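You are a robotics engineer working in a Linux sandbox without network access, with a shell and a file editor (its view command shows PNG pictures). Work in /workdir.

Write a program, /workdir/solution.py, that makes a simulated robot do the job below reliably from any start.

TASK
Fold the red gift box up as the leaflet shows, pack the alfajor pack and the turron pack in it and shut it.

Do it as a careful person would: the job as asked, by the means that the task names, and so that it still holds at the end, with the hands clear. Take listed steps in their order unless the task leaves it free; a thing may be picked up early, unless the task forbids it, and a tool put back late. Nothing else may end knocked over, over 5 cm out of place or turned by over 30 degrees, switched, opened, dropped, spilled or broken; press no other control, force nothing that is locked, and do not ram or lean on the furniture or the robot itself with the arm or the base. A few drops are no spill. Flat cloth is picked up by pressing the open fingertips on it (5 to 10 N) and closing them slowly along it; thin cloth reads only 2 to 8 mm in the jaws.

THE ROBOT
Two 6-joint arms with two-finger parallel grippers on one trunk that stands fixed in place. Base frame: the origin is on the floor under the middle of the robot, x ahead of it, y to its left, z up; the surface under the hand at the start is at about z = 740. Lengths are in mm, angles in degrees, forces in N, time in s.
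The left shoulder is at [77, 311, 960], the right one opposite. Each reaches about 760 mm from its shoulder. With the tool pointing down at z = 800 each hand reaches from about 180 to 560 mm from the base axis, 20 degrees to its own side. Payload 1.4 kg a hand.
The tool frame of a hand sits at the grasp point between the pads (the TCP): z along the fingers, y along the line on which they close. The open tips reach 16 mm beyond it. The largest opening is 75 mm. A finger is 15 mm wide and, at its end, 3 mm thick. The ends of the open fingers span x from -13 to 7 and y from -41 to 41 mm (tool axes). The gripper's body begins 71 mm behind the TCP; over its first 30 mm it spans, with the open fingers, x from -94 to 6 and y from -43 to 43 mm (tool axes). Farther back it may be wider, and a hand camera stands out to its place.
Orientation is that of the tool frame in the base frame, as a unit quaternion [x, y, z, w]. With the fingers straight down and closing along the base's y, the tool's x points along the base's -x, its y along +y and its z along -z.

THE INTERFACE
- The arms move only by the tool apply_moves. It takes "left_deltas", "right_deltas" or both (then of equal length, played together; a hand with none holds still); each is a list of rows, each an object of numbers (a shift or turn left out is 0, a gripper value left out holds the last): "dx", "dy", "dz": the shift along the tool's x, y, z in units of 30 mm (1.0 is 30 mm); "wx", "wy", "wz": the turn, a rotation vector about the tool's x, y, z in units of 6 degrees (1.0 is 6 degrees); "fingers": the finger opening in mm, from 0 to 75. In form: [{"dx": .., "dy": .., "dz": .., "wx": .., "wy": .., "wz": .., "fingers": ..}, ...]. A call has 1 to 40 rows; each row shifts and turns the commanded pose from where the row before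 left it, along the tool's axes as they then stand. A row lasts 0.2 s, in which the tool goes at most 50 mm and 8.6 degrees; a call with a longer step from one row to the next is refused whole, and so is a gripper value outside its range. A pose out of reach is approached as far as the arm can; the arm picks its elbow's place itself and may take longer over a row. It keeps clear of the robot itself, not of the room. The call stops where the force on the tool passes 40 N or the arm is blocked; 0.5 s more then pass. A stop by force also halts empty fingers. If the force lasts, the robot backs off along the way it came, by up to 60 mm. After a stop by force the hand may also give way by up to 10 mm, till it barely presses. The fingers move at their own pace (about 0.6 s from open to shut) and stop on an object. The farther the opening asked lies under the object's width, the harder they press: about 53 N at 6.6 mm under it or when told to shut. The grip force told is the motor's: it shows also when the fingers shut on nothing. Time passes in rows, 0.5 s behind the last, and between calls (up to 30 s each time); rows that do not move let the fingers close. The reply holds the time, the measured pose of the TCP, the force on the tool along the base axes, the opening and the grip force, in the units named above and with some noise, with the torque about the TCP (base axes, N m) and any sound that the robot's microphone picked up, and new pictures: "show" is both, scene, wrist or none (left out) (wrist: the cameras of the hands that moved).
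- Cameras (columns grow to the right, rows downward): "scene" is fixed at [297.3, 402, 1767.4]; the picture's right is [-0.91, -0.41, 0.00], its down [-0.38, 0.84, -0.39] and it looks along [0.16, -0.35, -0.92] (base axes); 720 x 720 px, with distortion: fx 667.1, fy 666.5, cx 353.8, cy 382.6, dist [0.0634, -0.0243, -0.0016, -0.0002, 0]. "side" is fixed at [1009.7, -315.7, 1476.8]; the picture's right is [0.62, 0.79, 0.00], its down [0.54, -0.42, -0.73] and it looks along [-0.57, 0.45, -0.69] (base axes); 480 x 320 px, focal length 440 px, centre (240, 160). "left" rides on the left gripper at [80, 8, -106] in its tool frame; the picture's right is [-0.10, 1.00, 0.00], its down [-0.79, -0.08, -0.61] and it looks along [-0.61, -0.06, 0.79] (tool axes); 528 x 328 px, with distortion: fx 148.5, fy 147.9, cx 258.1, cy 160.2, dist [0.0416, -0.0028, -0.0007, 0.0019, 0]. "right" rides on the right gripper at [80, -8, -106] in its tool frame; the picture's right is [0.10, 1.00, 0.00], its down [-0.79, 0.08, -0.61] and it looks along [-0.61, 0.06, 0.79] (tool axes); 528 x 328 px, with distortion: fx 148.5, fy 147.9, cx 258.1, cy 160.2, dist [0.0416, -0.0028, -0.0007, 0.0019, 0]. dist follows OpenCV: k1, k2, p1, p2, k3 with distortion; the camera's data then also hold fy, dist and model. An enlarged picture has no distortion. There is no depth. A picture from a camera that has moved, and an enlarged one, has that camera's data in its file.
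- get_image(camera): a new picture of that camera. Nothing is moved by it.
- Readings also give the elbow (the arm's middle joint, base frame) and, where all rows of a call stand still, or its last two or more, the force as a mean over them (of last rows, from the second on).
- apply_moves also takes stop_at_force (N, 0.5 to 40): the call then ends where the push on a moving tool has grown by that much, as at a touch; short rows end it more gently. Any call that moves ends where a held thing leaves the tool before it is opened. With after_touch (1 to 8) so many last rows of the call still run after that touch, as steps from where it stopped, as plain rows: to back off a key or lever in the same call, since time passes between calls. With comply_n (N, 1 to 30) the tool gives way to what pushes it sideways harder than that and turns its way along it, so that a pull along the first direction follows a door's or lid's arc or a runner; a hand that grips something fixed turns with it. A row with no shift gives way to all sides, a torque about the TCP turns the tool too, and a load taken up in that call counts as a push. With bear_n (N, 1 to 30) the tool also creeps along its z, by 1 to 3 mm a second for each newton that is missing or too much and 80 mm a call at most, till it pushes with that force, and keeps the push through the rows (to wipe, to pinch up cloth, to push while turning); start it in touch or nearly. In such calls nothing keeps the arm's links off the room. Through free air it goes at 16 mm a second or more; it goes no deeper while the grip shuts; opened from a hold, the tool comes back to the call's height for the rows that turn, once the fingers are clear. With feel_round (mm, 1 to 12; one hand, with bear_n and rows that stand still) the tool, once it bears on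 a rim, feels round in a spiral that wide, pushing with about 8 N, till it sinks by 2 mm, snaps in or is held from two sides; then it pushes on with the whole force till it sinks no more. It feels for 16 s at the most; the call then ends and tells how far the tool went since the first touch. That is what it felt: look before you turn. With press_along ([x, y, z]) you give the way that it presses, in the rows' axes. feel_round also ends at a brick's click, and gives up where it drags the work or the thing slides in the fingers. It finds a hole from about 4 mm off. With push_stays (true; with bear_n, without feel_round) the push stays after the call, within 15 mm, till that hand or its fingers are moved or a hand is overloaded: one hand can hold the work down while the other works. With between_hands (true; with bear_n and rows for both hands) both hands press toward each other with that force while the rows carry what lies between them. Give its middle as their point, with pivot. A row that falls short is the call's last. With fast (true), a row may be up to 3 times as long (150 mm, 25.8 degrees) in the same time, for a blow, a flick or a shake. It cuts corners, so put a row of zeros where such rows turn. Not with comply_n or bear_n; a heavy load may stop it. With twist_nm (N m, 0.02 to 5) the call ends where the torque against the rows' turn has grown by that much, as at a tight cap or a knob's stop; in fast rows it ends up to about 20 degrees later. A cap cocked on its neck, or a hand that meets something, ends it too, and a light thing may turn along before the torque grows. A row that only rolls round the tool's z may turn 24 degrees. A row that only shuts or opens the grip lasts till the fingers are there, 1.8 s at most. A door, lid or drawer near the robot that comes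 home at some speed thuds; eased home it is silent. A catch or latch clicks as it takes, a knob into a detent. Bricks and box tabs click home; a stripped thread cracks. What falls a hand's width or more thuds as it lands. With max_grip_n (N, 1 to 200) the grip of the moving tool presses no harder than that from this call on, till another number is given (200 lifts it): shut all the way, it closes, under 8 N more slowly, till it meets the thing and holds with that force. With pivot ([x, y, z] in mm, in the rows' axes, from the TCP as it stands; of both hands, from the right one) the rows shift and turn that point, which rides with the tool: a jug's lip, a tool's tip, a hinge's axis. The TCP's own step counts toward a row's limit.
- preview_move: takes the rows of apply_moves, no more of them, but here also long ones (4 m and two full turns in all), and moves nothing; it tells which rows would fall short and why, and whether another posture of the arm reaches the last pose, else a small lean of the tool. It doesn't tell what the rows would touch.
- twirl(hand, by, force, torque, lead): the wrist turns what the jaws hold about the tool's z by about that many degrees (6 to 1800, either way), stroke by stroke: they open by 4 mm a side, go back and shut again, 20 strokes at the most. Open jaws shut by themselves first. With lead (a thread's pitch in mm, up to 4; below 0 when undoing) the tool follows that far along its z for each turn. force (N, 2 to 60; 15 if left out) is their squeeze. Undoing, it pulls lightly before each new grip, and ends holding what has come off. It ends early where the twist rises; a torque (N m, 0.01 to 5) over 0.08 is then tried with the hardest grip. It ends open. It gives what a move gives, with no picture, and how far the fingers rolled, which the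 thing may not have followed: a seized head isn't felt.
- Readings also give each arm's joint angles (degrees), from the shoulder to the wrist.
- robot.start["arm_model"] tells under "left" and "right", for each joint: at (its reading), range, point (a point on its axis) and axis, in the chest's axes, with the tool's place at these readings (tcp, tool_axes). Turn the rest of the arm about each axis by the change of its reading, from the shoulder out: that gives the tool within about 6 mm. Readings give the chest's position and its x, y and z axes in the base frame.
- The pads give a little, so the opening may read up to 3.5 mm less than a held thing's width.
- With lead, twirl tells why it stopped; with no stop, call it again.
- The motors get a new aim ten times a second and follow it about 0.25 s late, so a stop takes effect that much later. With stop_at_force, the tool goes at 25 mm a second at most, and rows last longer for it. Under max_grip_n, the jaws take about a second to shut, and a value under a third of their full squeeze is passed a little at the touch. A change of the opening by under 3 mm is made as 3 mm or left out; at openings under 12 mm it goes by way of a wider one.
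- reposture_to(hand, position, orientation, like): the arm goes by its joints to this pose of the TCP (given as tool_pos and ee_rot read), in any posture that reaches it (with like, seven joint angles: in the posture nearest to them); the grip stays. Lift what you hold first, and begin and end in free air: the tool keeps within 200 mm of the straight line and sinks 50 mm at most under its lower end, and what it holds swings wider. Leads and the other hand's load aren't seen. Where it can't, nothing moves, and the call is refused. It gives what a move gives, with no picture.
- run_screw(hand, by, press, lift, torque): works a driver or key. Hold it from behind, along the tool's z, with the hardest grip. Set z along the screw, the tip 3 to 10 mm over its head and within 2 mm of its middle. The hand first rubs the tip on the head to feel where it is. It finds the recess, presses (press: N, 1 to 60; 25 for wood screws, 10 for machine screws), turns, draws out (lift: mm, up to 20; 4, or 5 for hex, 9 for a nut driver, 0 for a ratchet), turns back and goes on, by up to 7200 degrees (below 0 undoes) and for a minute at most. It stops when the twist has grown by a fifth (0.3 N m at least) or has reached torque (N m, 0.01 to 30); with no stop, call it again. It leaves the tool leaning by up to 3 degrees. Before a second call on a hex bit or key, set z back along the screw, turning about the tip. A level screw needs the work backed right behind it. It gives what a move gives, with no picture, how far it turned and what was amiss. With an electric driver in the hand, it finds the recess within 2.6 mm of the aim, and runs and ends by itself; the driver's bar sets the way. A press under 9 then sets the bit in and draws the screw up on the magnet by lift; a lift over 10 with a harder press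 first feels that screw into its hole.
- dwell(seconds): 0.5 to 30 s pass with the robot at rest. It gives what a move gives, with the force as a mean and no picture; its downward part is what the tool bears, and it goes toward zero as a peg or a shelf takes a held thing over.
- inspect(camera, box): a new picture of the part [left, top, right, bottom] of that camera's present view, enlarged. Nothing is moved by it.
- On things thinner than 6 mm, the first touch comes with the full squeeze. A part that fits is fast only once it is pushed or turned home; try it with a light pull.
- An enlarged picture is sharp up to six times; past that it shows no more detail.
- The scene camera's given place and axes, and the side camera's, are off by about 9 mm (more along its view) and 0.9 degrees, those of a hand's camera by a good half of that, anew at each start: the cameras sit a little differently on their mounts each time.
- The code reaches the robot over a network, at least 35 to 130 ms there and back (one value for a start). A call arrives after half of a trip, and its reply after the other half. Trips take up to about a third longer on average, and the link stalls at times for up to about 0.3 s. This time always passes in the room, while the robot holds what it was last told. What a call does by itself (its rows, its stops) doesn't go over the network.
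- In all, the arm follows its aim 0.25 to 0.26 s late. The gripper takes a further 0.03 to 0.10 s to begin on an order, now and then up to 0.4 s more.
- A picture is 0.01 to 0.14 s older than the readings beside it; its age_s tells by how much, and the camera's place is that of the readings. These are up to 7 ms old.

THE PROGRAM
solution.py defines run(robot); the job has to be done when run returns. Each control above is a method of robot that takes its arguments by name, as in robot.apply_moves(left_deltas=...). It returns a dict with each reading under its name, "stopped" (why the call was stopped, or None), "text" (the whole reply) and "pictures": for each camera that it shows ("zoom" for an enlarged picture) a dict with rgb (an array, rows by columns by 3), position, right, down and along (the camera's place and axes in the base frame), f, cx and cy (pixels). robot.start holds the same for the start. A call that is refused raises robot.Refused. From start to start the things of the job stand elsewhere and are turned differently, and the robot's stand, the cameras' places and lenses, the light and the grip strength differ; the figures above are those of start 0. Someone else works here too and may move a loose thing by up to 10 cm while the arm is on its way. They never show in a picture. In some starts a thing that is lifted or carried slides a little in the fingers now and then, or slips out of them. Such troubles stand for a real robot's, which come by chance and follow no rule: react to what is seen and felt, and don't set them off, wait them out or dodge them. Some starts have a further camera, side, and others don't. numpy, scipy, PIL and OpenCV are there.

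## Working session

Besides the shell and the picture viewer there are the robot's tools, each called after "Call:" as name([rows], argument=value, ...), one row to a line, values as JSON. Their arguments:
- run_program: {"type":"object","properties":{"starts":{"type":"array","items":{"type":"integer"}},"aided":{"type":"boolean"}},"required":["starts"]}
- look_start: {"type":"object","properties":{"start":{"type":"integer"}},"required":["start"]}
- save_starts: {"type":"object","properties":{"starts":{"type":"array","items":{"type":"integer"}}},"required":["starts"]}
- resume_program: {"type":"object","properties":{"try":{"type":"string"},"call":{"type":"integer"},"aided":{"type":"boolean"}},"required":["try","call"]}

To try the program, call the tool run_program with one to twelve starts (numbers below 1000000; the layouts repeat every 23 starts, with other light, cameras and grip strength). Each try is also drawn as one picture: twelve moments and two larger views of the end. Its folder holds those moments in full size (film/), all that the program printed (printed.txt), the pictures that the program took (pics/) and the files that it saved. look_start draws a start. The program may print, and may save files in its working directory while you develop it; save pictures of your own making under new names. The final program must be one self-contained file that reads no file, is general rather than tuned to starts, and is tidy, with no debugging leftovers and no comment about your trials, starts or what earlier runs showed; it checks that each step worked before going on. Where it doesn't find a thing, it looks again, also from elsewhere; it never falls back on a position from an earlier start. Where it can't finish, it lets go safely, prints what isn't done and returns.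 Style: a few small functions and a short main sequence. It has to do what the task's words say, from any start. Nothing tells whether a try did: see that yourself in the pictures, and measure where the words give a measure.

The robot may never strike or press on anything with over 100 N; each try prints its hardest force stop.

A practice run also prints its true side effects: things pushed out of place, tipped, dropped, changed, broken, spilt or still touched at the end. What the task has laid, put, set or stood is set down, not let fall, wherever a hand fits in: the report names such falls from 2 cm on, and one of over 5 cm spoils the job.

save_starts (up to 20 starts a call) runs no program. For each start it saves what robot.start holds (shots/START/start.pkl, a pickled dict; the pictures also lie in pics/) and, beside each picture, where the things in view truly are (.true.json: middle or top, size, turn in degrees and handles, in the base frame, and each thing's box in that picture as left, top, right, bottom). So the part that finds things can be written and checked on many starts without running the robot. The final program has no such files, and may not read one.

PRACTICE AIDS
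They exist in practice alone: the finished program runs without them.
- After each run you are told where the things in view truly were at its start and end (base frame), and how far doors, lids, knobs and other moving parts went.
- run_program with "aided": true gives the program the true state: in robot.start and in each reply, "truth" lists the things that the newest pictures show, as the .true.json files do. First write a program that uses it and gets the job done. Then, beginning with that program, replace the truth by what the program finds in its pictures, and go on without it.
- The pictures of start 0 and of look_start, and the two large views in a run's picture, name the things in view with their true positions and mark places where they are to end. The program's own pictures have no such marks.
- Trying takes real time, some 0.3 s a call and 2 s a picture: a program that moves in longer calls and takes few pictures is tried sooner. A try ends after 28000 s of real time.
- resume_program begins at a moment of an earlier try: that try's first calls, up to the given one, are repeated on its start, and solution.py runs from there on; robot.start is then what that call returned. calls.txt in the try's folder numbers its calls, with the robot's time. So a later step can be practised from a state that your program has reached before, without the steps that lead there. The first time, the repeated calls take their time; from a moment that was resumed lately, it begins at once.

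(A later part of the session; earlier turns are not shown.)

```bash
cd /workdir && cat src/a_geo.py src/d_job.py
```

```text
"""Fold the red gift box as its leaflet shows, pack the alfajor and the turron in it and shut it."""
import re
from contextlib import suppress
from itertools import product, zip_longest
from operator import itemgetter
from typing import NamedTuple

import cv2
import numpy as np
from scipy.ndimage import map_coordinates
from scipy.optimize import least_squares
from scipy.signal import fftconvolve
from scipy.spatial import cKDTree
from scipy.spatial.transform import Rotation

TABLE = 740.0
CARD = 3.0
X, Y, Z = np.eye(3)


class Failed(Exception):
    """A step did not work and the job cannot go on."""


# ---------------------------------------------------------------- poses (4 x 4 matrices, mm and degrees)

def sin(degrees):
    return np.sin(np.radians(degrees))


def cos(degrees):
    return np.cos(np.radians(degrees))


def unit(v):
    return np.asarray(v, float) / np.linalg.norm(v)


def pose(shift=(0, 0, 0), turn=(0, 0, 0)):
    T = np.eye(4)
    T[:3, :3] = cv2.Rodrigues(np.radians(np.asarray(turn, float)))[0]
    T[:3, 3] = shift
    return T


def about(point, turn):
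    """A turn round an axis through the point."""
    return pose(point, turn) @ pose(-np.asarray(point, float))


def on_table(x, y, yaw):
    return pose((x, y, TABLE), yaw * Z)


def place(T, points):
    return np.asarray(points, float) @ T[:3, :3].T + T[:3, 3]


def step(A, B):
    """Shift and turn from A to B, in A's axes."""
    D = inv(A) @ B
    return D[:3, 3], Rotation.from_matrix(D[:3, :3]).as_rotvec(degrees=True)


def yaw_of(T):
    return np.degrees(np.arctan2(T[1, 0], T[0, 0]))


def is_near(A, B, slack):
    """Whether two poses are within so many millimetres, and a quarter as many degrees, of each other."""
    return (np.linalg.norm(step(A, B), axis=1) < (slack, slack / 4)).all()


def wrap(angle):
    return (angle + 180) % 360 - 180


def first_good(options, merit, enough):
    """The first option with enough merit, else the one with the most."""
    best = (-np.inf, None)
    for option in options:
        best = max(best, (merit(option), option), key=itemgetter(0))
        if best[0] >= enough:
            break
    return best[1]


inv = np.linalg.inv


# ---------------------------------------------------------------- the box
# Box axes: origin under the middle of the floor, x along its length, y toward the lid, z up.
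# A panel is (parent, point on its crease, way it points when flat, outline on the flat blank).

def mirrored(half):
    return half + [(-x, y) for x, y in reversed(half)]


def make_panels():
    wall = [(90.8, 59), (90.8, 124)]
    ear = [(90, 62.7), (144.7, 62.7), (144.7, 105.8), (120.3, 119.7), (90, 121.8)]
    wing = [(82, 125.8), (96, 130.5), (109.4, 138.2), (123.5, 153.6), (137.4, 176), (137.4, 212), (82, 231.3)]
    panels = {
        "floor": (None, (0, 0), Y, mirrored([(93.2, -59), (93.2, 59)])),
        "front": ("floor", (0, -59), -Y, mirrored([(x, -y) for x, y in wall] + [(10.6, -124), (7.5, -116.5), (1, -113.5)])),
        "back": ("floor", (0, 59), Y, mirrored(wall)),
        "lid": ("back", (0, 124.2), Y, mirrored([(82.4, 124.2), (82.4, 238.8)])),
        "flap": ("lid", (0, 239), Y, mirrored([(77.1, 239), (77.1, 275), (74.3, 286), (66.5, 293.8), (54.5, 296.4)])),
    }
    for name, s in (("left", -1), ("right", 1)):
        for part, parent, crease, outline in (
                ("front ear", "front", 90, [(x, -y) for x, y in ear]),
                ("back ear", "back", 90, ear),
                ("outer", "floor", 93.2, [(93.2, -60.3), (158.6, -60.3), (158.6, 60.3), (93.2, 60.3)]),
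                ("top", name + " outer", 158.3, [(158.3, -56.4), (165.1, -56.1), (165.1, 56.1), (158.3, 56.4)]),
                ("inner", name + " top", 165.1, [(165.1, -56.1), (228, -53), (228, 53), (165.1, 56.1)]),
                ("wing", "lid", 82, wing)):
            panels[f"{name} {part}"] = (parent, (s * crease, 0), s * X, [(s * x, y) for x, y in outline])
    return panels


PANELS = make_panels()
OUTLINES = {name: np.array([(x, y, CARD / 2) for x, y in panel[3]]) for name, panel in PANELS.items()}
BLANK = np.concatenate(list(OUTLINES.values()))


def fold(box, angles):
    """Where each panel of the flat blank gets to, with the box at this pose and these creases bent."""
    frames = {None: box}
    for name, (parent, crease, way, _) in PANELS.items():
        frames[name] = frames[parent]
        if angles.get(name):
            frames[name] = frames[parent] @ about((*crease, CARD / 2), angles[name] * np.array([way[1], -way[0], 0]))
    return frames


# ---------------------------------------------------------------- keeping track of the box

class Job:
    """The robot, and what is known of the box and of the room round it."""

    def __init__(self, robot):
        self.rig = Rig(robot)
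        self.box = None
        self.angles = {}
        self.loose = []  # the creases whose angles are measured at each look
        self.near = self.far = self.right = None


def fit_box(views, box, angles, free, spread, reaches):
    """The box's pose and the angles of its free creases that fit the views, and how many edge points agree."""
    def state(x):
        return box @ pose((x[0], x[1], 0), x[2] * Z), {**angles, **dict(zip(free, x[3:]))}

    start = [0, 0, 0] + [angles.get(name, 0) for name in free]
    x, points = fit_edges(views, lambda x: fold(*state(x)), start, np.array([spread, spread, spread / 3] + [15] * len(free)), reaches)
    return *state(x), sum(points)


def locate(job, arms=(), free=()):
    """Look where the box is and how far some creases are bent; returns how far it lay from where it was thought to be."""
    before, view, turn = job.box, job.rig.scene_view(), 88 if job.angles else 180
    dev.keep(job, "scene", view, free)  #D
    guesses = (before, match_box(view, before, job.angles, yaw_of(before) + np.arange(-turn, turn + 1, 4)))
    fits = [fit_box([view], box, match_angles([view], box, job.angles, free), free, 10, (10, 5, 2)) for box in guesses]
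    box, angles, points = fits[fits[1][2] > fits[0][2] + 25]
    dev.log("  scene fit", box[:2, 3], round(yaw_of(box), 1), [f[2] for f in fits], {k: round(angles[k]) for k in free})  #D
    if arms:
        views = [job.rig.hand_view(arm) for arm in arms]
        for arm, seen in zip(arms, views): dev.keep(job, arm.name, seen, free)  #D
        box, angles, more = fit_box(views, box, angles, free, 2, (5, 3, 2))
        points += more
        dev.log("  hand fit", box[:2, 3], round(yaw_of(box), 1), more, {k: round(angles[k]) for k in free})  #D
    if points < 30 and np.average(view.card, weights=view.cover(fold(box, angles)) + 1e-9) < 0.1:
        raise Failed("the box is not to be seen")
    job.box, job.angles = box, angles
    return np.linalg.norm(place(before, OUTLINES["floor"]) - place(box, OUTLINES["floor"]), axis=1).max()


def within_reach(arm, paths, enough=12):
    """The first of these paths for which the joints have enough room, else the one with the most."""
    return first_good(paths, arm.room, enough)


def lifted(arm, goal, by):
    """The goal raised, with the hand leaning out from the shoulder where it would not reach otherwise."""
    T = raised(goal.pose, by)
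    axis = unit(np.cross(T[:3, 3] - arm.shoulder, Z))
    return within_reach(arm, (Goal(about(T[:3, 3], lean * axis) @ T, goal.fingers) for lean in (0, by / 8, by / 4)), 4)


def card_points(job):
    frames = fold(on_table(0, 0, 0) if job.box is None else job.box, job.angles)
    return np.concatenate([place(frames[name], np.linspace(rim[::2, 0], OUTLINES[name].mean(0), 5).reshape(-1, 3)) for name, rim in RIMS.items()])


def route(job, arm, goal):
    """A way up, across and down to the goal that keeps the hand as clear of the box and of the table as its reach allows."""
    card = cKDTree(card_points(job))

    def merit(way):
        if arm.room(way) < 0:
            return arm.room(way) - 1e9
        stops = [arm.joints(arm.command), *map(arm.aim, way)]
        joints = [q for a, b in zip(stops, stops[1:]) for q in np.linspace(a, b, 2 + int(abs(b - a).max() / 3))[1:]]
        hand = np.concatenate([place(arm.placed(q), HAND) for q in joints])
        gaps = np.minimum(card.query(hand, distance_upper_bound=30)[0], hand[:, 2] - TABLE - 25)
        return -((30 - gaps).clip(0) ** 2).sum() - 300 * max(0, 3 - arm.room(way[:2]))

    goal = goal._replace(pose=arm.placed(arm.reach(goal).clip(*LIMITS + [[1], [-1]])))
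    ups = [lifted(arm, Goal(arm.true()), by) for by in (0, 50, 110, 190)]
    downs = [lifted(arm, goal, by) for by in (60, 25, 0, 120, 200)]
    return first_good(([up, down, goal] for down in downs for up in ups), merit, -1)


def go(job, goals):
    job.rig.move({arm: route(job, arm, goal) for arm, goal in goals.items()}, FAST)


def park(job, *arms):
    go(job, {arm: arm.parked(job.rig.scene_pose[:3, 3]) for arm in arms})


def survey(job):
    """Find the blank and the bare table round it."""
    rig = job.rig
    rig.scene_pose = rig.picture("scene").pose
    park(job, *rig.arms)
    view = rig.scene_view()
    job.box = find_blank(view)
    rig.scene_pose = view.pose
    job.near, job.far, job.right = free_room(view, job.box)
    dev.log("box", job.box[:2, 3], round(yaw_of(job.box)), "room", job.near, job.far, job.right)  #D


def viewpoint(arm, target, forward, sideways, spin):
    """A pose from which the hand's camera sees the target; the leans and the spin count from the way out of the shoulder."""
    out = unit((target - arm.shoulder) * (1, 1, 0))
    T = pose(turn=arm.side * sideways * out + forward * np.cross(out, Z)) @ pose(turn=arm.side * spin * Z) @ tool((0, 0, 0), -Z, out)
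    sight = T[:3, :3] @ (-0.6, 0, 0.8)
    T[:3, 3] = target + 120 * Z - 130 * sight * (1, 1, 0)
    return within_reach(arm, [Goal(pose(-back * out) @ T, 75) for back in range(0, 400, 20)], 6)


def calibrate(job, arm):
    """Work out an arm's errors from its camera's views of the flat blank."""
    rig, shots = job.rig, []
    for lean in ((0, 0, 0), (0, -38, -10), (20, -30, -70), (30, 0, -40), (25, 15, 30), (0, 25, 85), (-5, -15, 50)):
        goal = viewpoint(arm, np.maximum(place(job.box, (0, 50, 0)), (430, 0, 0)), *lean)
        rig.move({arm: [goal, goal]}, FAST)
        view = rig.picture(arm.name)
        shots.append((view, arm.read, view.pose))
    park(job, arm)
    if locate(job) > 2:
        return False
    frames = fold(job.box, {})

    def model(errors):
        arm.errors = errors
        for view, read, stated in shots:
            view.pose = camera_pose(arm, read, stated)
        return frames

    arm.errors, points = fit_edges([shot[0] for shot in shots], model, np.zeros(18), ERROR_SIZES, (28, 20, 12, 6, 3, 2))
    dev.log("calibrated", arm.name, arm.errors, points)  #D
    return min(points) > 50


def learn_arms(job):
    for arm in job.rig.arms:
        if not any(calibrate(job, arm) for _ in range(3)):
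            raise Failed(f"the {arm.name} hand's camera does not agree with the arm")


# ---------------------------------------------------------------- sliding the flat blank

HUB = np.array([0, 52, 0])  # the blank lies within 252 mm of this point
SPOTS = [(0, 267, 0), (0, -88, 0)] + [(s * x, y, 0) for x, y in ((192, 0), (126, 0), (116, -90), (116, 90), (104, 190)) for s in (-1, 1)]  # best first


def pressing(arm, point, force, sideways=0, fingers=0):
    """The fingertips on the card at this point. The hand leans back as the reach asks, and to its own side, which makes it yield."""
    reach, out = np.linalg.norm((point - arm.shoulder)[:2]), unit((point - arm.shoulder) * (1, 1, 0))
    back, aside = np.interp(reach, (400, 640), (0, 45)), arm.side * np.interp(reach, (480, 640), (sideways, sideways / 2))
    along = cos(aside) * (sin(back) * out - cos(back) * Z) + sin(aside) * np.cross(out, Z)
    return Goal(resting(tool(point, along, out), fingers, CARD), fingers, force)


def bear_down(job, paths):
    """Move with the fingertips pressed on the card; where they come to rest tells how far off each arm's height is. Returns whether all press."""
    job.rig.move(paths)
    firm = {arm: arm.force[2] > -0.5 * path[-1].force[2] for arm, path in paths.items()}
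    for arm, path in paths.items():
        high = (place(arm.true(force=arm.force), 16 * Z) - place(path[-1].pose, 16 * Z))[2]
        arm.drop += high if firm[arm] else min(high, -1.5)
    return all(firm.values())


def press(job, goals):
    """Set the fingertips down and press, in stages."""
    for _ in range(4):
        drops = np.array([arm.drop for arm in goals])
        job.rig.move({arm: [Goal(raised(goal.pose, height), goal.fingers) for height in (6, 0)] for arm, goal in goals.items()}, 10)
        firm = [bear_down(job, {arm: [goal._replace(force=share * goal.force)] for arm, goal in goals.items()}) for share in (0.4, 0.8, 1)]
        dev.log("  drop", [round(float(arm.drop), 1) for arm in goals], firm)  #D
        if firm[-1] and abs(drops - [arm.drop for arm in goals]).max() < 4:
            return
    raise Failed("the fingertips do not come to press on the card")


def slide_course(job, target):
    """Poses for the blank: to where it has room to turn, round, and on to the target."""
    start, turn = job.box, wrap(yaw_of(target) - yaw_of(job.box))
    hub = place(target, HUB)
    if abs(turn) > 25:
        hub[:2] = min(hub[0], job.far - 258), max(hub[1], job.right + 258)
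    stops = [np.r_[place(start, HUB)[:2], 0], np.r_[hub[:2], 0], np.r_[hub[:2], turn], np.r_[place(target, HUB)[:2], turn]]
    course = [x for a, b in zip(stops, stops[1:]) for x in np.linspace(a, b, 1 + round(abs((b - a) / (20, 20, 6)).max()))[1:]]
    return [start] + [on_table(x, y, yaw_of(start) + yaw) @ pose(-HUB) for x, y, yaw in course]


def best_stroke(job, course):
    """The two spots by which the hands can take the blank farthest along its course, as their tracks."""
    tracks = [np.array([place(box, spot) for box in course]) for spot in SPOTS]

    def can_press(arm, track):
        reach = np.linalg.norm((track - arm.shoulder)[:, :2], axis=1)
        return (reach > 245) & (reach < 640) & (track[:, 0] > max(job.near + 20, 230))

    def length(pair):
        left, right = (tracks[spot] for spot in pair)
        good = can_press(job.rig.left, left) & can_press(job.rig.right, right) & (left[:, 1] - right[:, 1] > 110)
        return int(np.cumprod(good).sum()) * (np.linalg.norm(left[0] - right[0]) > 280)

    pair = max(sorted(product(range(len(SPOTS)), repeat=2), key=sum), key=length)
    return [tracks[spot][:length(pair)] for spot in pair]


def slide_blank(job, target):
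    """Slide the flat blank to the target under the fingertips of both hands; as these creep on the card, in short strokes."""
    rig = job.rig
    for _ in range(24):
        locate(job)
        if is_near(job.box, target, 26):
            return
        course = slide_course(job, target)[:6]
        tracks = dict(zip(rig.arms, best_stroke(job, course)))
        count = len(tracks[rig.left])
        dev.log("stroke", count, "of", len(course), [place(inv(job.box), t[:1]) for t in tracks.values()])  #D
        if count < 2:
            break
        downs = {arm: pressing(arm, track[0], -9 * Z, 38) for arm, track in tracks.items()}
        go(job, {arm: Goal(raised(goal.pose, 25), 0) for arm, goal in downs.items()})
        if locate(job) < 12:
            press(job, downs)
            bear_down(job, {arm: [pressing(arm, b, 4.5 * unit(b - a) - 9 * Z, 38) for a, b in zip(track, track[1:])] for arm, track in tracks.items()})
            job.box = course[count - 1]
        rig.move({arm: [Goal(raised(arm.true(), height)) for height in (10, 70)] for arm in rig.arms})
    raise Failed("the flat box could not be slid into reach")


def lay_out(job):
    """Lay the blank with its lid to the left, where each hand gets at one of the long walls."""
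    slide_blank(job, on_table(min(max(400, job.near + 125), job.far - 245), max(90, job.right + 165), 10))
```

```bash
cd /workdir && cat src/f_pack.py src/g_lid.py; cat /tmp/x_tab.py; cat lg.sh; cat sides.py
```

```text
# ---------------------------------------------------------------- packing

PACK_TOP = [*product(range(-52, 53, 8), range(-24, 25, 8), [0])]
NUDGES = [(0, 0, 0)] + [(far * cos(way), far * sin(way), 0) for far in (25, 45) for way in (90, 270, 45, 135, 225, 315, 0, 180)]


def in_box(job, top):
    return (abs(place(inv(job.box), top[:3, 3])[:2]) < (90, 57)).all()


def overlooking(job, spot):
    """A pose from which the right hand's camera sees a spot in the box or on the table."""
    if in_box(job, spot):
        return Goal(job.box @ tool((0, -8, 113), (-sin(20), 0, -cos(20)), -X), 0)
    return viewpoint(job.rig.right, spot[:3, 3] + 48 * Z, 10, 0, 0)


def find_pack(job, name):
    """A pack's top, as the scene camera has it, or else the right hand's camera from over the box and from places over the table."""
    rig, arm = job.rig, job.rig.right
    score, top = find_label(rig.scene_view(), name, MID_TABLE, 380)
    dev.packs()  #D
    dev.log("  scene label", name, round(score, 2), top[:3, 3], round(yaw_of(top)))  #D
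    for spot in [job.box] + [on_table(x, y, 0) for y in (-90, -210, -330) for x in (500, 390)]:
        if score < SEEN:
            go(job, {arm: overlooking(job, spot)})
            view = rig.hand_view(arm)
            score, top = max((settle_label(view, name, raised(spot, height), 160) for height in (23, 35, 47)), key=itemgetter(0))
            dev.log("  hand label", name, round(score, 2), top[:3, 3], round(yaw_of(top)), np.degrees(top[2, :2]))  #D
    if score < SEEN:
        raise Failed(f"the {name} is not to be seen")
    return top


def astride(top, fingers, lift=0, ahead=0):
    """The fingers on both sides of a pack whose top has this pose, pointing down and along its x."""
    return Goal(top @ tool((ahead - 2, 0, lift - 14.5), (sin(38), 0, -cos(38)), X), fingers)


def grip_room(job, top, others=()):
    """The room that the right arm's joints have, or that its hand has beside the box and other packs, when it takes a pack."""
    things = cKDTree(np.concatenate([card_points(job), *(place(other, PACK_TOP) for other in others)]))
    gap = things.query(place(astride(top, 72).pose, HAND))[0].min()
    return min(job.rig.right.room([astride(top, 72), astride(top, 72, 65, 5)]) + 5, gap - 14)


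def nudge(job, top, target):
    """Slide a pack under the shut fingertips."""
    drag = 4.5 * unit((target - top)[:3, 3])
    job.rig.move({job.rig.right: [astride(top, 0, 50), astride(top, 0, 20), astride(top, 0, 18)._replace(force=-8 * Z),
                                  astride(target, 0, 18)._replace(force=drag - 8 * Z), astride(target, 0, 22), astride(target, 0, 60)]}, 12)


def grasp(job, top, fingers):
    """Go down on both sides of a pack and grip it. Returns whether it is held; if it is not, the hand has risen again."""
    rig, arm = job.rig, job.rig.right
    if in_box(job, top):
        go(job, {arm: astride(top, fingers, 65)})
    rig.move({arm: [astride(top, fingers, lift) for lift in (30, 0, 0)]})
    high = place(inv(top) @ arm.true(force=arm.force), 16 * Z)[2] + 14.5
    if high < 10:
        rig.move({arm: [astride(top, 0, max(high, 0))]}, max_grip_n=20)
    if not 43 < arm.opening < 52:
        rig.move({arm: [astride(top, fingers, lift) for lift in (high, 65)]}, holding=False, max_grip_n=200)
    return 43 < arm.opening < 52


def pick_pack(job, name):
    """Grip a pack where a close look has it, after sliding it clear if the fingers have no room there; returns its top."""
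    rig, arm = job.rig, job.rig.right
    top = find_pack(job, name)
    for lift in (65, 80, 65, 90, 55, 80, 65):
        top = max((top, top @ pose(turn=180 * Z)), key=lambda way: grip_room(job, way))
        boxed = in_box(job, top)
        go(job, {arm: overlooking(job, top) if boxed else within_reach(arm, (astride(top, 72, lift, ahead) for ahead in (-10, 5, 20)), 3)})
        view = rig.hand_view(arm)
        score, seen = settle_label(view, name, top, 110)
        dev.log("  close label", name, round(score, 2), seen[:3, 3], round(yaw_of(seen)), np.degrees(seen[2, :2]))  #D
        if score < SEEN:
            park(job, arm)
            top = find_pack(job, name)
            continue
        top, before = seen @ pose(turn=180 * Z * (seen[:3, 0] @ top[:3, 0] < 0)), top
        others = [other for match, other in (find_label(view, label, top, 110) for label in LABELS if label != name) if match > SEEN - 0.1]
        free = first_good((top @ pose(by) for by in NUDGES), lambda way: grip_room(job, way, others), 0)
        dev.log("  room", round(grip_room(job, top, others), 1), len(others), (free - top)[:2, 3])  #D
        if np.linalg.norm(step(before, top), axis=1).max() > 20:
            continue
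        if not boxed and not is_near(top, free, 1):
            nudge(job, top, free)
            top = free
        elif grasp(job, top, 58 if boxed else 72):
            return top
    raise Failed(f"the {name} cannot be gripped")


def packed(job, x):
    """Whether something hides the red floor at this place, where the walls let the scene camera look in."""
    view = job.rig.scene_view()
    eye = place(inv(job.box), view.pose[:3, 3])
    spots = np.array([*product(range(x - 16, x + 17, 4), range(-40, 51, 5), [CARD + 20])], float)
    at_rim = spots + (eye - spots) * 45 / (eye[2] - CARD - 20)
    spots = spots[(abs(at_rim[:, :2]) < (82, 54)).all(1)]
    dev.log("  packed", len(spots), np.percentile(sample(view.warm, view.project(place(job.box, spots))), (25, 50, 75)) * 100)  #D
    return np.median(sample(view.warm, view.project(place(job.box, spots)))) < 0.33


def put_pack(job, name, x):
    """Lay the pack across the box with its end against the back wall, which leaves room for the flap at the front."""
    rig, arm = job.rig, job.rig.right

    def at(x, y, height, fingers=None):
        return astride(job.box @ pose((x, y, CARD + 20), 90 * Z), fingers, height)

    bring_to(job, station(job, 65, 115))
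    top = pick_pack(job, name)
    way_back = [astride(top, 0, lift) for lift in (40, 5, 0)]
    try:
        rig.move({arm: way_back[:1]})
        locate(job, [], job.loose)
        if not in_box(job, top):
            way_back.insert(0, at(170, -15, 85))
            rig.move({arm: [way_back[0], at(x, -5, 85)]})
            way_back.insert(0, at(x, -5, 85))
            locate(job, [arm], job.loose)
            rig.move({arm: [at(x, 0, 80), at(x, 8, 73)]}, 15)
        rig.move({arm: [at(x, 8, 45), at(x, 14, 20), at(x, 13, -1)]}, 15)
    except rig.troubles:
        if 43 < arm.opening < 52:
            rig.move({arm: way_back})
        raise
    rig.move({arm: [at(x, 13, -1, 55), at(x, 13, -1), at(x, 3, 85), at(170, -50, 100)]}, holding=False, max_grip_n=200)
    park(job, arm)
    locate(job, [], job.loose)
    if not packed(job, x):
        raise Failed(f"the {name} is not in its place in the box")


def pack_alfajor(job):
    put_pack(job, "alfajor", -31)


def pack_turron(job):
    put_pack(job, "turron", 31)


# ---------------------------------------------------------------- the lid

def panel_at(job, panel, angle, lid=0):
    return fold(job.box, {**job.angles, "lid": lid, panel: angle})[panel]


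def fold_flap(job):
    arm = job.rig.right

    def on_flap(angle, fingers=0, back=0):
        return Goal(panel_at(job, "flap", angle) @ tool((48 + back, 269, CARD / 2), -X, Y), fingers)

    bring_to(job, station(job, 65, 115))
    hover(job, lambda: {arm: on_flap(0, 50)}, 55, [arm])
    job.rig.move({arm: [Goal(raised(on_flap(0).pose, 45)), on_flap(0, 50), on_flap(0)]})
    if arm.opening < 1:
        raise Failed("the flap is not between the fingers")
    crease(job, arm, [*map(on_flap, range(13, 119, 15))], [on_flap(95), on_flap(68), on_flap(68, 24), on_flap(68, 24, 50)], 7)
    let_go(job, arm, 35)
    job.angles["flap"] = 65


def fold_wings(job):
    """Both at once, so that the box is not turned; they go past the right angle in turns, to keep the wrists apart."""
    rig = job.rig

    def on_wing(arm, angle, fingers=0, lift=0, slope=16):
        s = outward(arm)
        grip = tool((s * 113, 190, CARD / 2), (-s * cos(slope), -sin(slope), 0), Y)
        return Goal(panel_at(job, arm.name + " wing", angle) @ pose(lift * Y) @ grip, fingers)

    def both(*stages, **options):
        rig.move({arm: [on_wing(arm, *stage) for stage in stages] for arm in rig.arms}, **options)

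    bring_to(job, station(job, 65, 115), 16)
    hover(job, lambda: {arm: on_wing(arm, 0, 44, 0, 38) for arm in rig.arms}, 60, rig.arms)
    both((0, 44, 50, 38), (0, 44, 0, 38))
    both((0, 0, 0, 38), max_grip_n=15)
    if min(arm.opening for arm in rig.arms) < 1:
        raise Failed("a wing is not between the fingers")
    both((15, 0, 0, 31), (30, 0, 0, 24), (45, 0, 0, 19), (60,), (78,))
    for ahead in rig.arms:
        rig.move({arm: [on_wing(arm, angle if arm is ahead else 184 - angle) for angle in (92, 106)] for arm in rig.arms})
        dev.zoom(job.rig, job.box[:3, 3], 200)  #D
        rig.wait(4)
    both((75,), (60,), (60, 20), (60, 20, 55, 25), max_grip_n=200)
    job.angles.update({"left wing": 60, "right wing": 60})


def lead_wings_in(job):
    """With a fingertip of each hand behind the lid and the other on a wing, tip the lid till the wings are between the side walls."""
    rig = job.rig

    def fork(arm, out, gap, fingers, lid=0, lift=0):
        s = outward(arm)
        lagging = panel_at(job, "lid", lid) @ about((0, 204, 0), min(0, 48 - lid) * X)
        return Goal(lagging @ tool((s * out, 204 + lift, fingers / 2 - gap), (-s * cos(33), -sin(33), 0), Y), fingers)

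    def forks(*stages):
        rig.move({arm: [fork(arm, *stage) for stage in stages] for arm in rig.arms}, 12, holding=False)

    hover(job, lambda: {arm: fork(arm, 126, 8, 47) for arm in rig.arms}, 45, rig.arms)
    forks((126, 8, 47, 0, 30), (126, 8, 47), (93, 7, 47), (69, 4, 38))
    dev.zoom(job.rig, job.box[:3, 3], 200)  #D
    forks(*((69, 0, 34, lid) for lid in range(9, 46, 9)), (71, 0, 30, 54), (73, 0, 27, 61), (74, 0, 26, 68))
    dev.zoom(job.rig, job.box[:3, 3], 200)  #D
    rig.wait(6)
    forks((73, 0, 27, 58), (71, 4, 34, 46), (105, 8, 42, 42), (115, 8, 42, 25, 70))
    job.angles.update({"lid": 38, "left wing": 87, "right wing": 87})
    job.loose = []
    dev.zoom(job.rig, job.box[:3, 3], 200)  #D


def side_look(job):
    """Measure the lid, which the right hand's camera sees in profile, and its flap."""
    rig, free = job.rig, ["lid", "flap"]
    locate(job)
    go(job, {rig.right: Goal(job.box @ tool((190, 0, 110), (-cos(28), 0.3, -sin(28)), Z), 75)})
    views = [rig.hand_view(rig.right), rig.scene_view()]
    for _ in range(2):
        job.angles = match_angles(views, job.box, job.angles, free)
    job.box, job.angles, points = fit_box(views, job.box, job.angles, free, 4, (7, 4, 2))
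    dev.log("  side look", points, {k: round(job.angles[k]) for k in free})  #D


def shut_lid(job):
    """The left hand backs the box. One finger of the right bends the flap in; the other brings the lid down and presses it home."""
    rig = job.rig
    left, right = rig.arms

    def backing(gap, lift=0):
        return Goal(job.box @ tool((0, 66.5 + gap, 36 + lift), (sin(62), 0, -cos(62)), Y), 0)

    def fork(lid, flap, reach, on_lid=0, on_flap=3, gap=0):
        behind, ahead = pushing(lid - gap, np.interp(flap, (45, 100), (88, 76)), 0, on_lid), pushing(lid + flap, reach, 0, on_flap)
        tip = np.array(ahead[:2]) + 114.8 * np.array([cos(lid), sin(lid)])
        rise, run = tip - behind[:2]
        span = np.hypot(rise, run) - 4
        return Touch(*tip, max(0, np.degrees(np.arctan2(-rise, run))), np.add(behind.force, ahead.force), span, -span / 2 - 2)

    def on_lid(lid, fingers, force):
        return pushing(lid, 76, 6, force)._replace(fingers=fingers, aside=fingers / 2 + 2)

    def plan():
        lid, back = job.angles["lid"], min(job.angles["lid"] - 2, 44)
        return across(job, right, "lid", -10, [
            [fork(lid, 45, 50, 0, 0, 3), *(fork(*stage) for stage in np.linspace((lid, 60, 51, 0, 2, 3), (back, 126, 46, 0, 3, 1), 7))],
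            [fork(*stage) for stage in np.linspace((back + 5, 126, 45, 1.5), (71, 122, 36, 1.5), 7)],
            [fork(73, 106, 30, 1.5, 0), on_lid(75, 50, 2), on_lid(75, 75, 2), on_lid(84, 75, 4), on_lid(92, 75, 9)]], 48)

    side_look(job)
    go(job, {left: backing(30, 50)})
    rig.move({left: [backing(30), backing(10), backing(-6)]}, 15)
    hover(job, lambda: {right: plan()[0][0]}, 30, [right])
    bend, tuck, shut = plan()
    rig.move({right: bend}, 10, holding=False)
    dev.snap(job.rig, "right")  #D
    rig.move({right: tuck[:5]}, SLOW, holding=False)  #D
    dev.snap(job.rig, "right")  #D
    tuck = tuck[5:]  #D
    rig.move({right: tuck}, SLOW, holding=False)
    dev.snap(job.rig, "right")  #D
    rig.move({right: shut}, SLOW, holding=False)
    rig.move({left: [backing(30), backing(40, 70)]})
    rig.wait(4)
    let_go(job, right, 60)
    job.angles.update(lid=90, flap=90)
    park(job, left)
    side_look(job)
    park(job, right)
    dev.zoom(job.rig, job.box[:3, 3], 200)  #D
    if job.angles["lid"] < 77:
        raise Failed("the lid is not shut")
import numpy as np
from scipy.spatial.transform import Rotation
def run(robot):
    s='right'
    R=Rotation.from_quat(robot.start['right_ee_rot']).as_matrix(); down=(R.T@[0,0,-1.]).tolist()
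    def show(tag,r):
        t={x['name'].replace('red gift box ',''):x.get('now') for x in robot.get_image(camera='left')['truth']}
        o,tp,i=(t.get(s+k,np.nan) for k in(' outer wall',' wall top',' inner wall'))
        a=np.radians(np.cumsum([o-90,tp,i])); L=np.array([65.1,6.8,62.9])
        print(f"{tag:14s} {r['clock']:.0f} w {r[s+'_gripper_width']} g {r[s+'_grasp_force']:.0f} F {r[s+'_contact_force']} z {r[s+'_tool_pos'][2]} | {o} {tp} {i} u {L@np.sin(a):.2f} z {1.5+L@np.cos(a):.2f} ears {t.get('right front ear')} {t.get('right back ear')} {t.get('front wall')} {t.get('back wall')}",r['stopped'] or '','CLICK' if 'click' in r['text'] else '')
    def mv(tag,f,n=3,d=0,**kw):
        row={'dx':0} if f is None else {'dx':0,'fingers':f}
        first=dict(row,**dict(zip(('dx','dy','dz'),[x*d/30 for x in down])))
        r=robot.apply_moves(**{s+'_deltas':[first]+[row]*(n-1)},**kw); show(tag,r); return r
    show('start',robot.start)
    mv('squeeze',0,max_grip_n=200)
    mv('9',9)
    mv('down 4',None,d=4)
    mv('down 4',None,d=4)
    mv('down 2',None,d=2)
    for f in (0,8.6,0,9.2,0,9.6,0,10.2,0,11,0,12,0,14,9.5,0):
        mv(f'f {f}',f)
    r=mv('bear 20',None,8,bear_n=20,press_along=down,push_stays=True); print(r['text'])
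    for f in (9.2,0,9.6):
        r=mv(f'bear f {f}',f,8,bear_n=20,press_along=down)
    print(r['text'])
#!/bin/bash
# lg.sh <run glob, e.g. 050_start6> [from step] [to step]   (V=grep -v pattern, W=width, KEEP=x)
d=$(ls -d /workdir/runs/*$1 | tail -1); echo $d $(date +%T)
awk -v a="${2:-.}" -v b="${3:-NEVER}" '/=== state before/{ if($0~b && on) exit; if($0~a) on=1 } on' $d/log.txt | grep -v -E "${V:-^$}" | sed -E "s/  */ /g; s/ (LBe|LFe|RBe|RFe|Linner|Louter|Ltop|Rinner|Router|Rtop|back|front)=(8[7-9]|9[0-2])${KEEP}//g; s/\[ /[/g" | cut -c1-${W:-230}
import sys,glob,re
for st,s in(('close_right_side','R'),('close_left_side','L')):
  print(st)
  for d in sorted(sum((glob.glob(f'runs/{r}*') for r in sys.argv[1:]),[])):
    L=open(d+'/log.txt').read()
    m=re.search(f'before {st}(.*?)(=== state|$)',L,re.S)
    if not m: continue
    ls=m[1].split('FAILED close_right_side the tabs')[0].split('FAILED close_left_side the tabs')[0].split('\n')
    k=next((i for i,l in enumerate(ls) if f'{s} tip' in l and re.search(r'w 4[5-9]',l) and float(re.search(r'tip \[ *\S+ +\S+ +([\d.]+)',l)[1])<815 and i>10 and ' 0.0' not in l[-6:]),None)
    if k is None: continue
    out=[]; g=lambda l,n:(re.search(f' {n}=(-?\\d+)',l) or [0,'?'])[1]
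    F=None
    for l in ls[k:]:
        if 'truth' in l: out.append('/'.join(g(l,s+n) for n in('outer','top','inner'))+(f"(f{g(l,'front')} b{g(l,'back')})" if s=='R' and len(out) in(0,2) else ''))
        elif 'click' in l: out.append('CLICK')
        elif f'{s} tip' in l:
            v=[float(x) for x in re.search(r'F \[(.*?)\]',l)[1].split()]
            if out and out[-1]=='CLICK': out[-1]+=f'{v[0]:.0f},{v[1]:.0f},{v[2]:.0f}'
    print(' ',d[5:].replace('start',''),' '.join(out))
```

```bash
cd /workdir; ls runs | tail -30; cat start0/pics/000_scene.json | head -50; ls start0/pics start0
```

```text
056_start4
057_start1
057_start15
058_start100
058_start101
058_start102
058_start104
058_start106
058_start107
058_start108
058_start110
058_start92
058_start97
058_start98
058_start99
059_start111
059_start112
059_start113
059_start114
059_start115
059_start116
059_start117
059_start118
059_start119
059_start120
060_start97
061_start97
062_start112
063_start97
064_start97
{"position": [297.3, 402.0, 1767.4], "right": [-0.9115, -0.4112, 0.0], "down": [-0.3788, 0.8397, -0.3891], "along": [0.16, -0.3547, -0.9212], "f": 667.1, "cx": 353.8, "cy": 382.6, "fy": 666.5, "dist": [0.0634, -0.0243, -0.0016, -0.0002, 0], "model": "radial", "age_s": 0.129}start0:
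pics

start0/pics:
000_left.json
000_left.png
000_right.json
000_right.png
000_scene.json
000_scene.png
000_side.json
000_side.png
```

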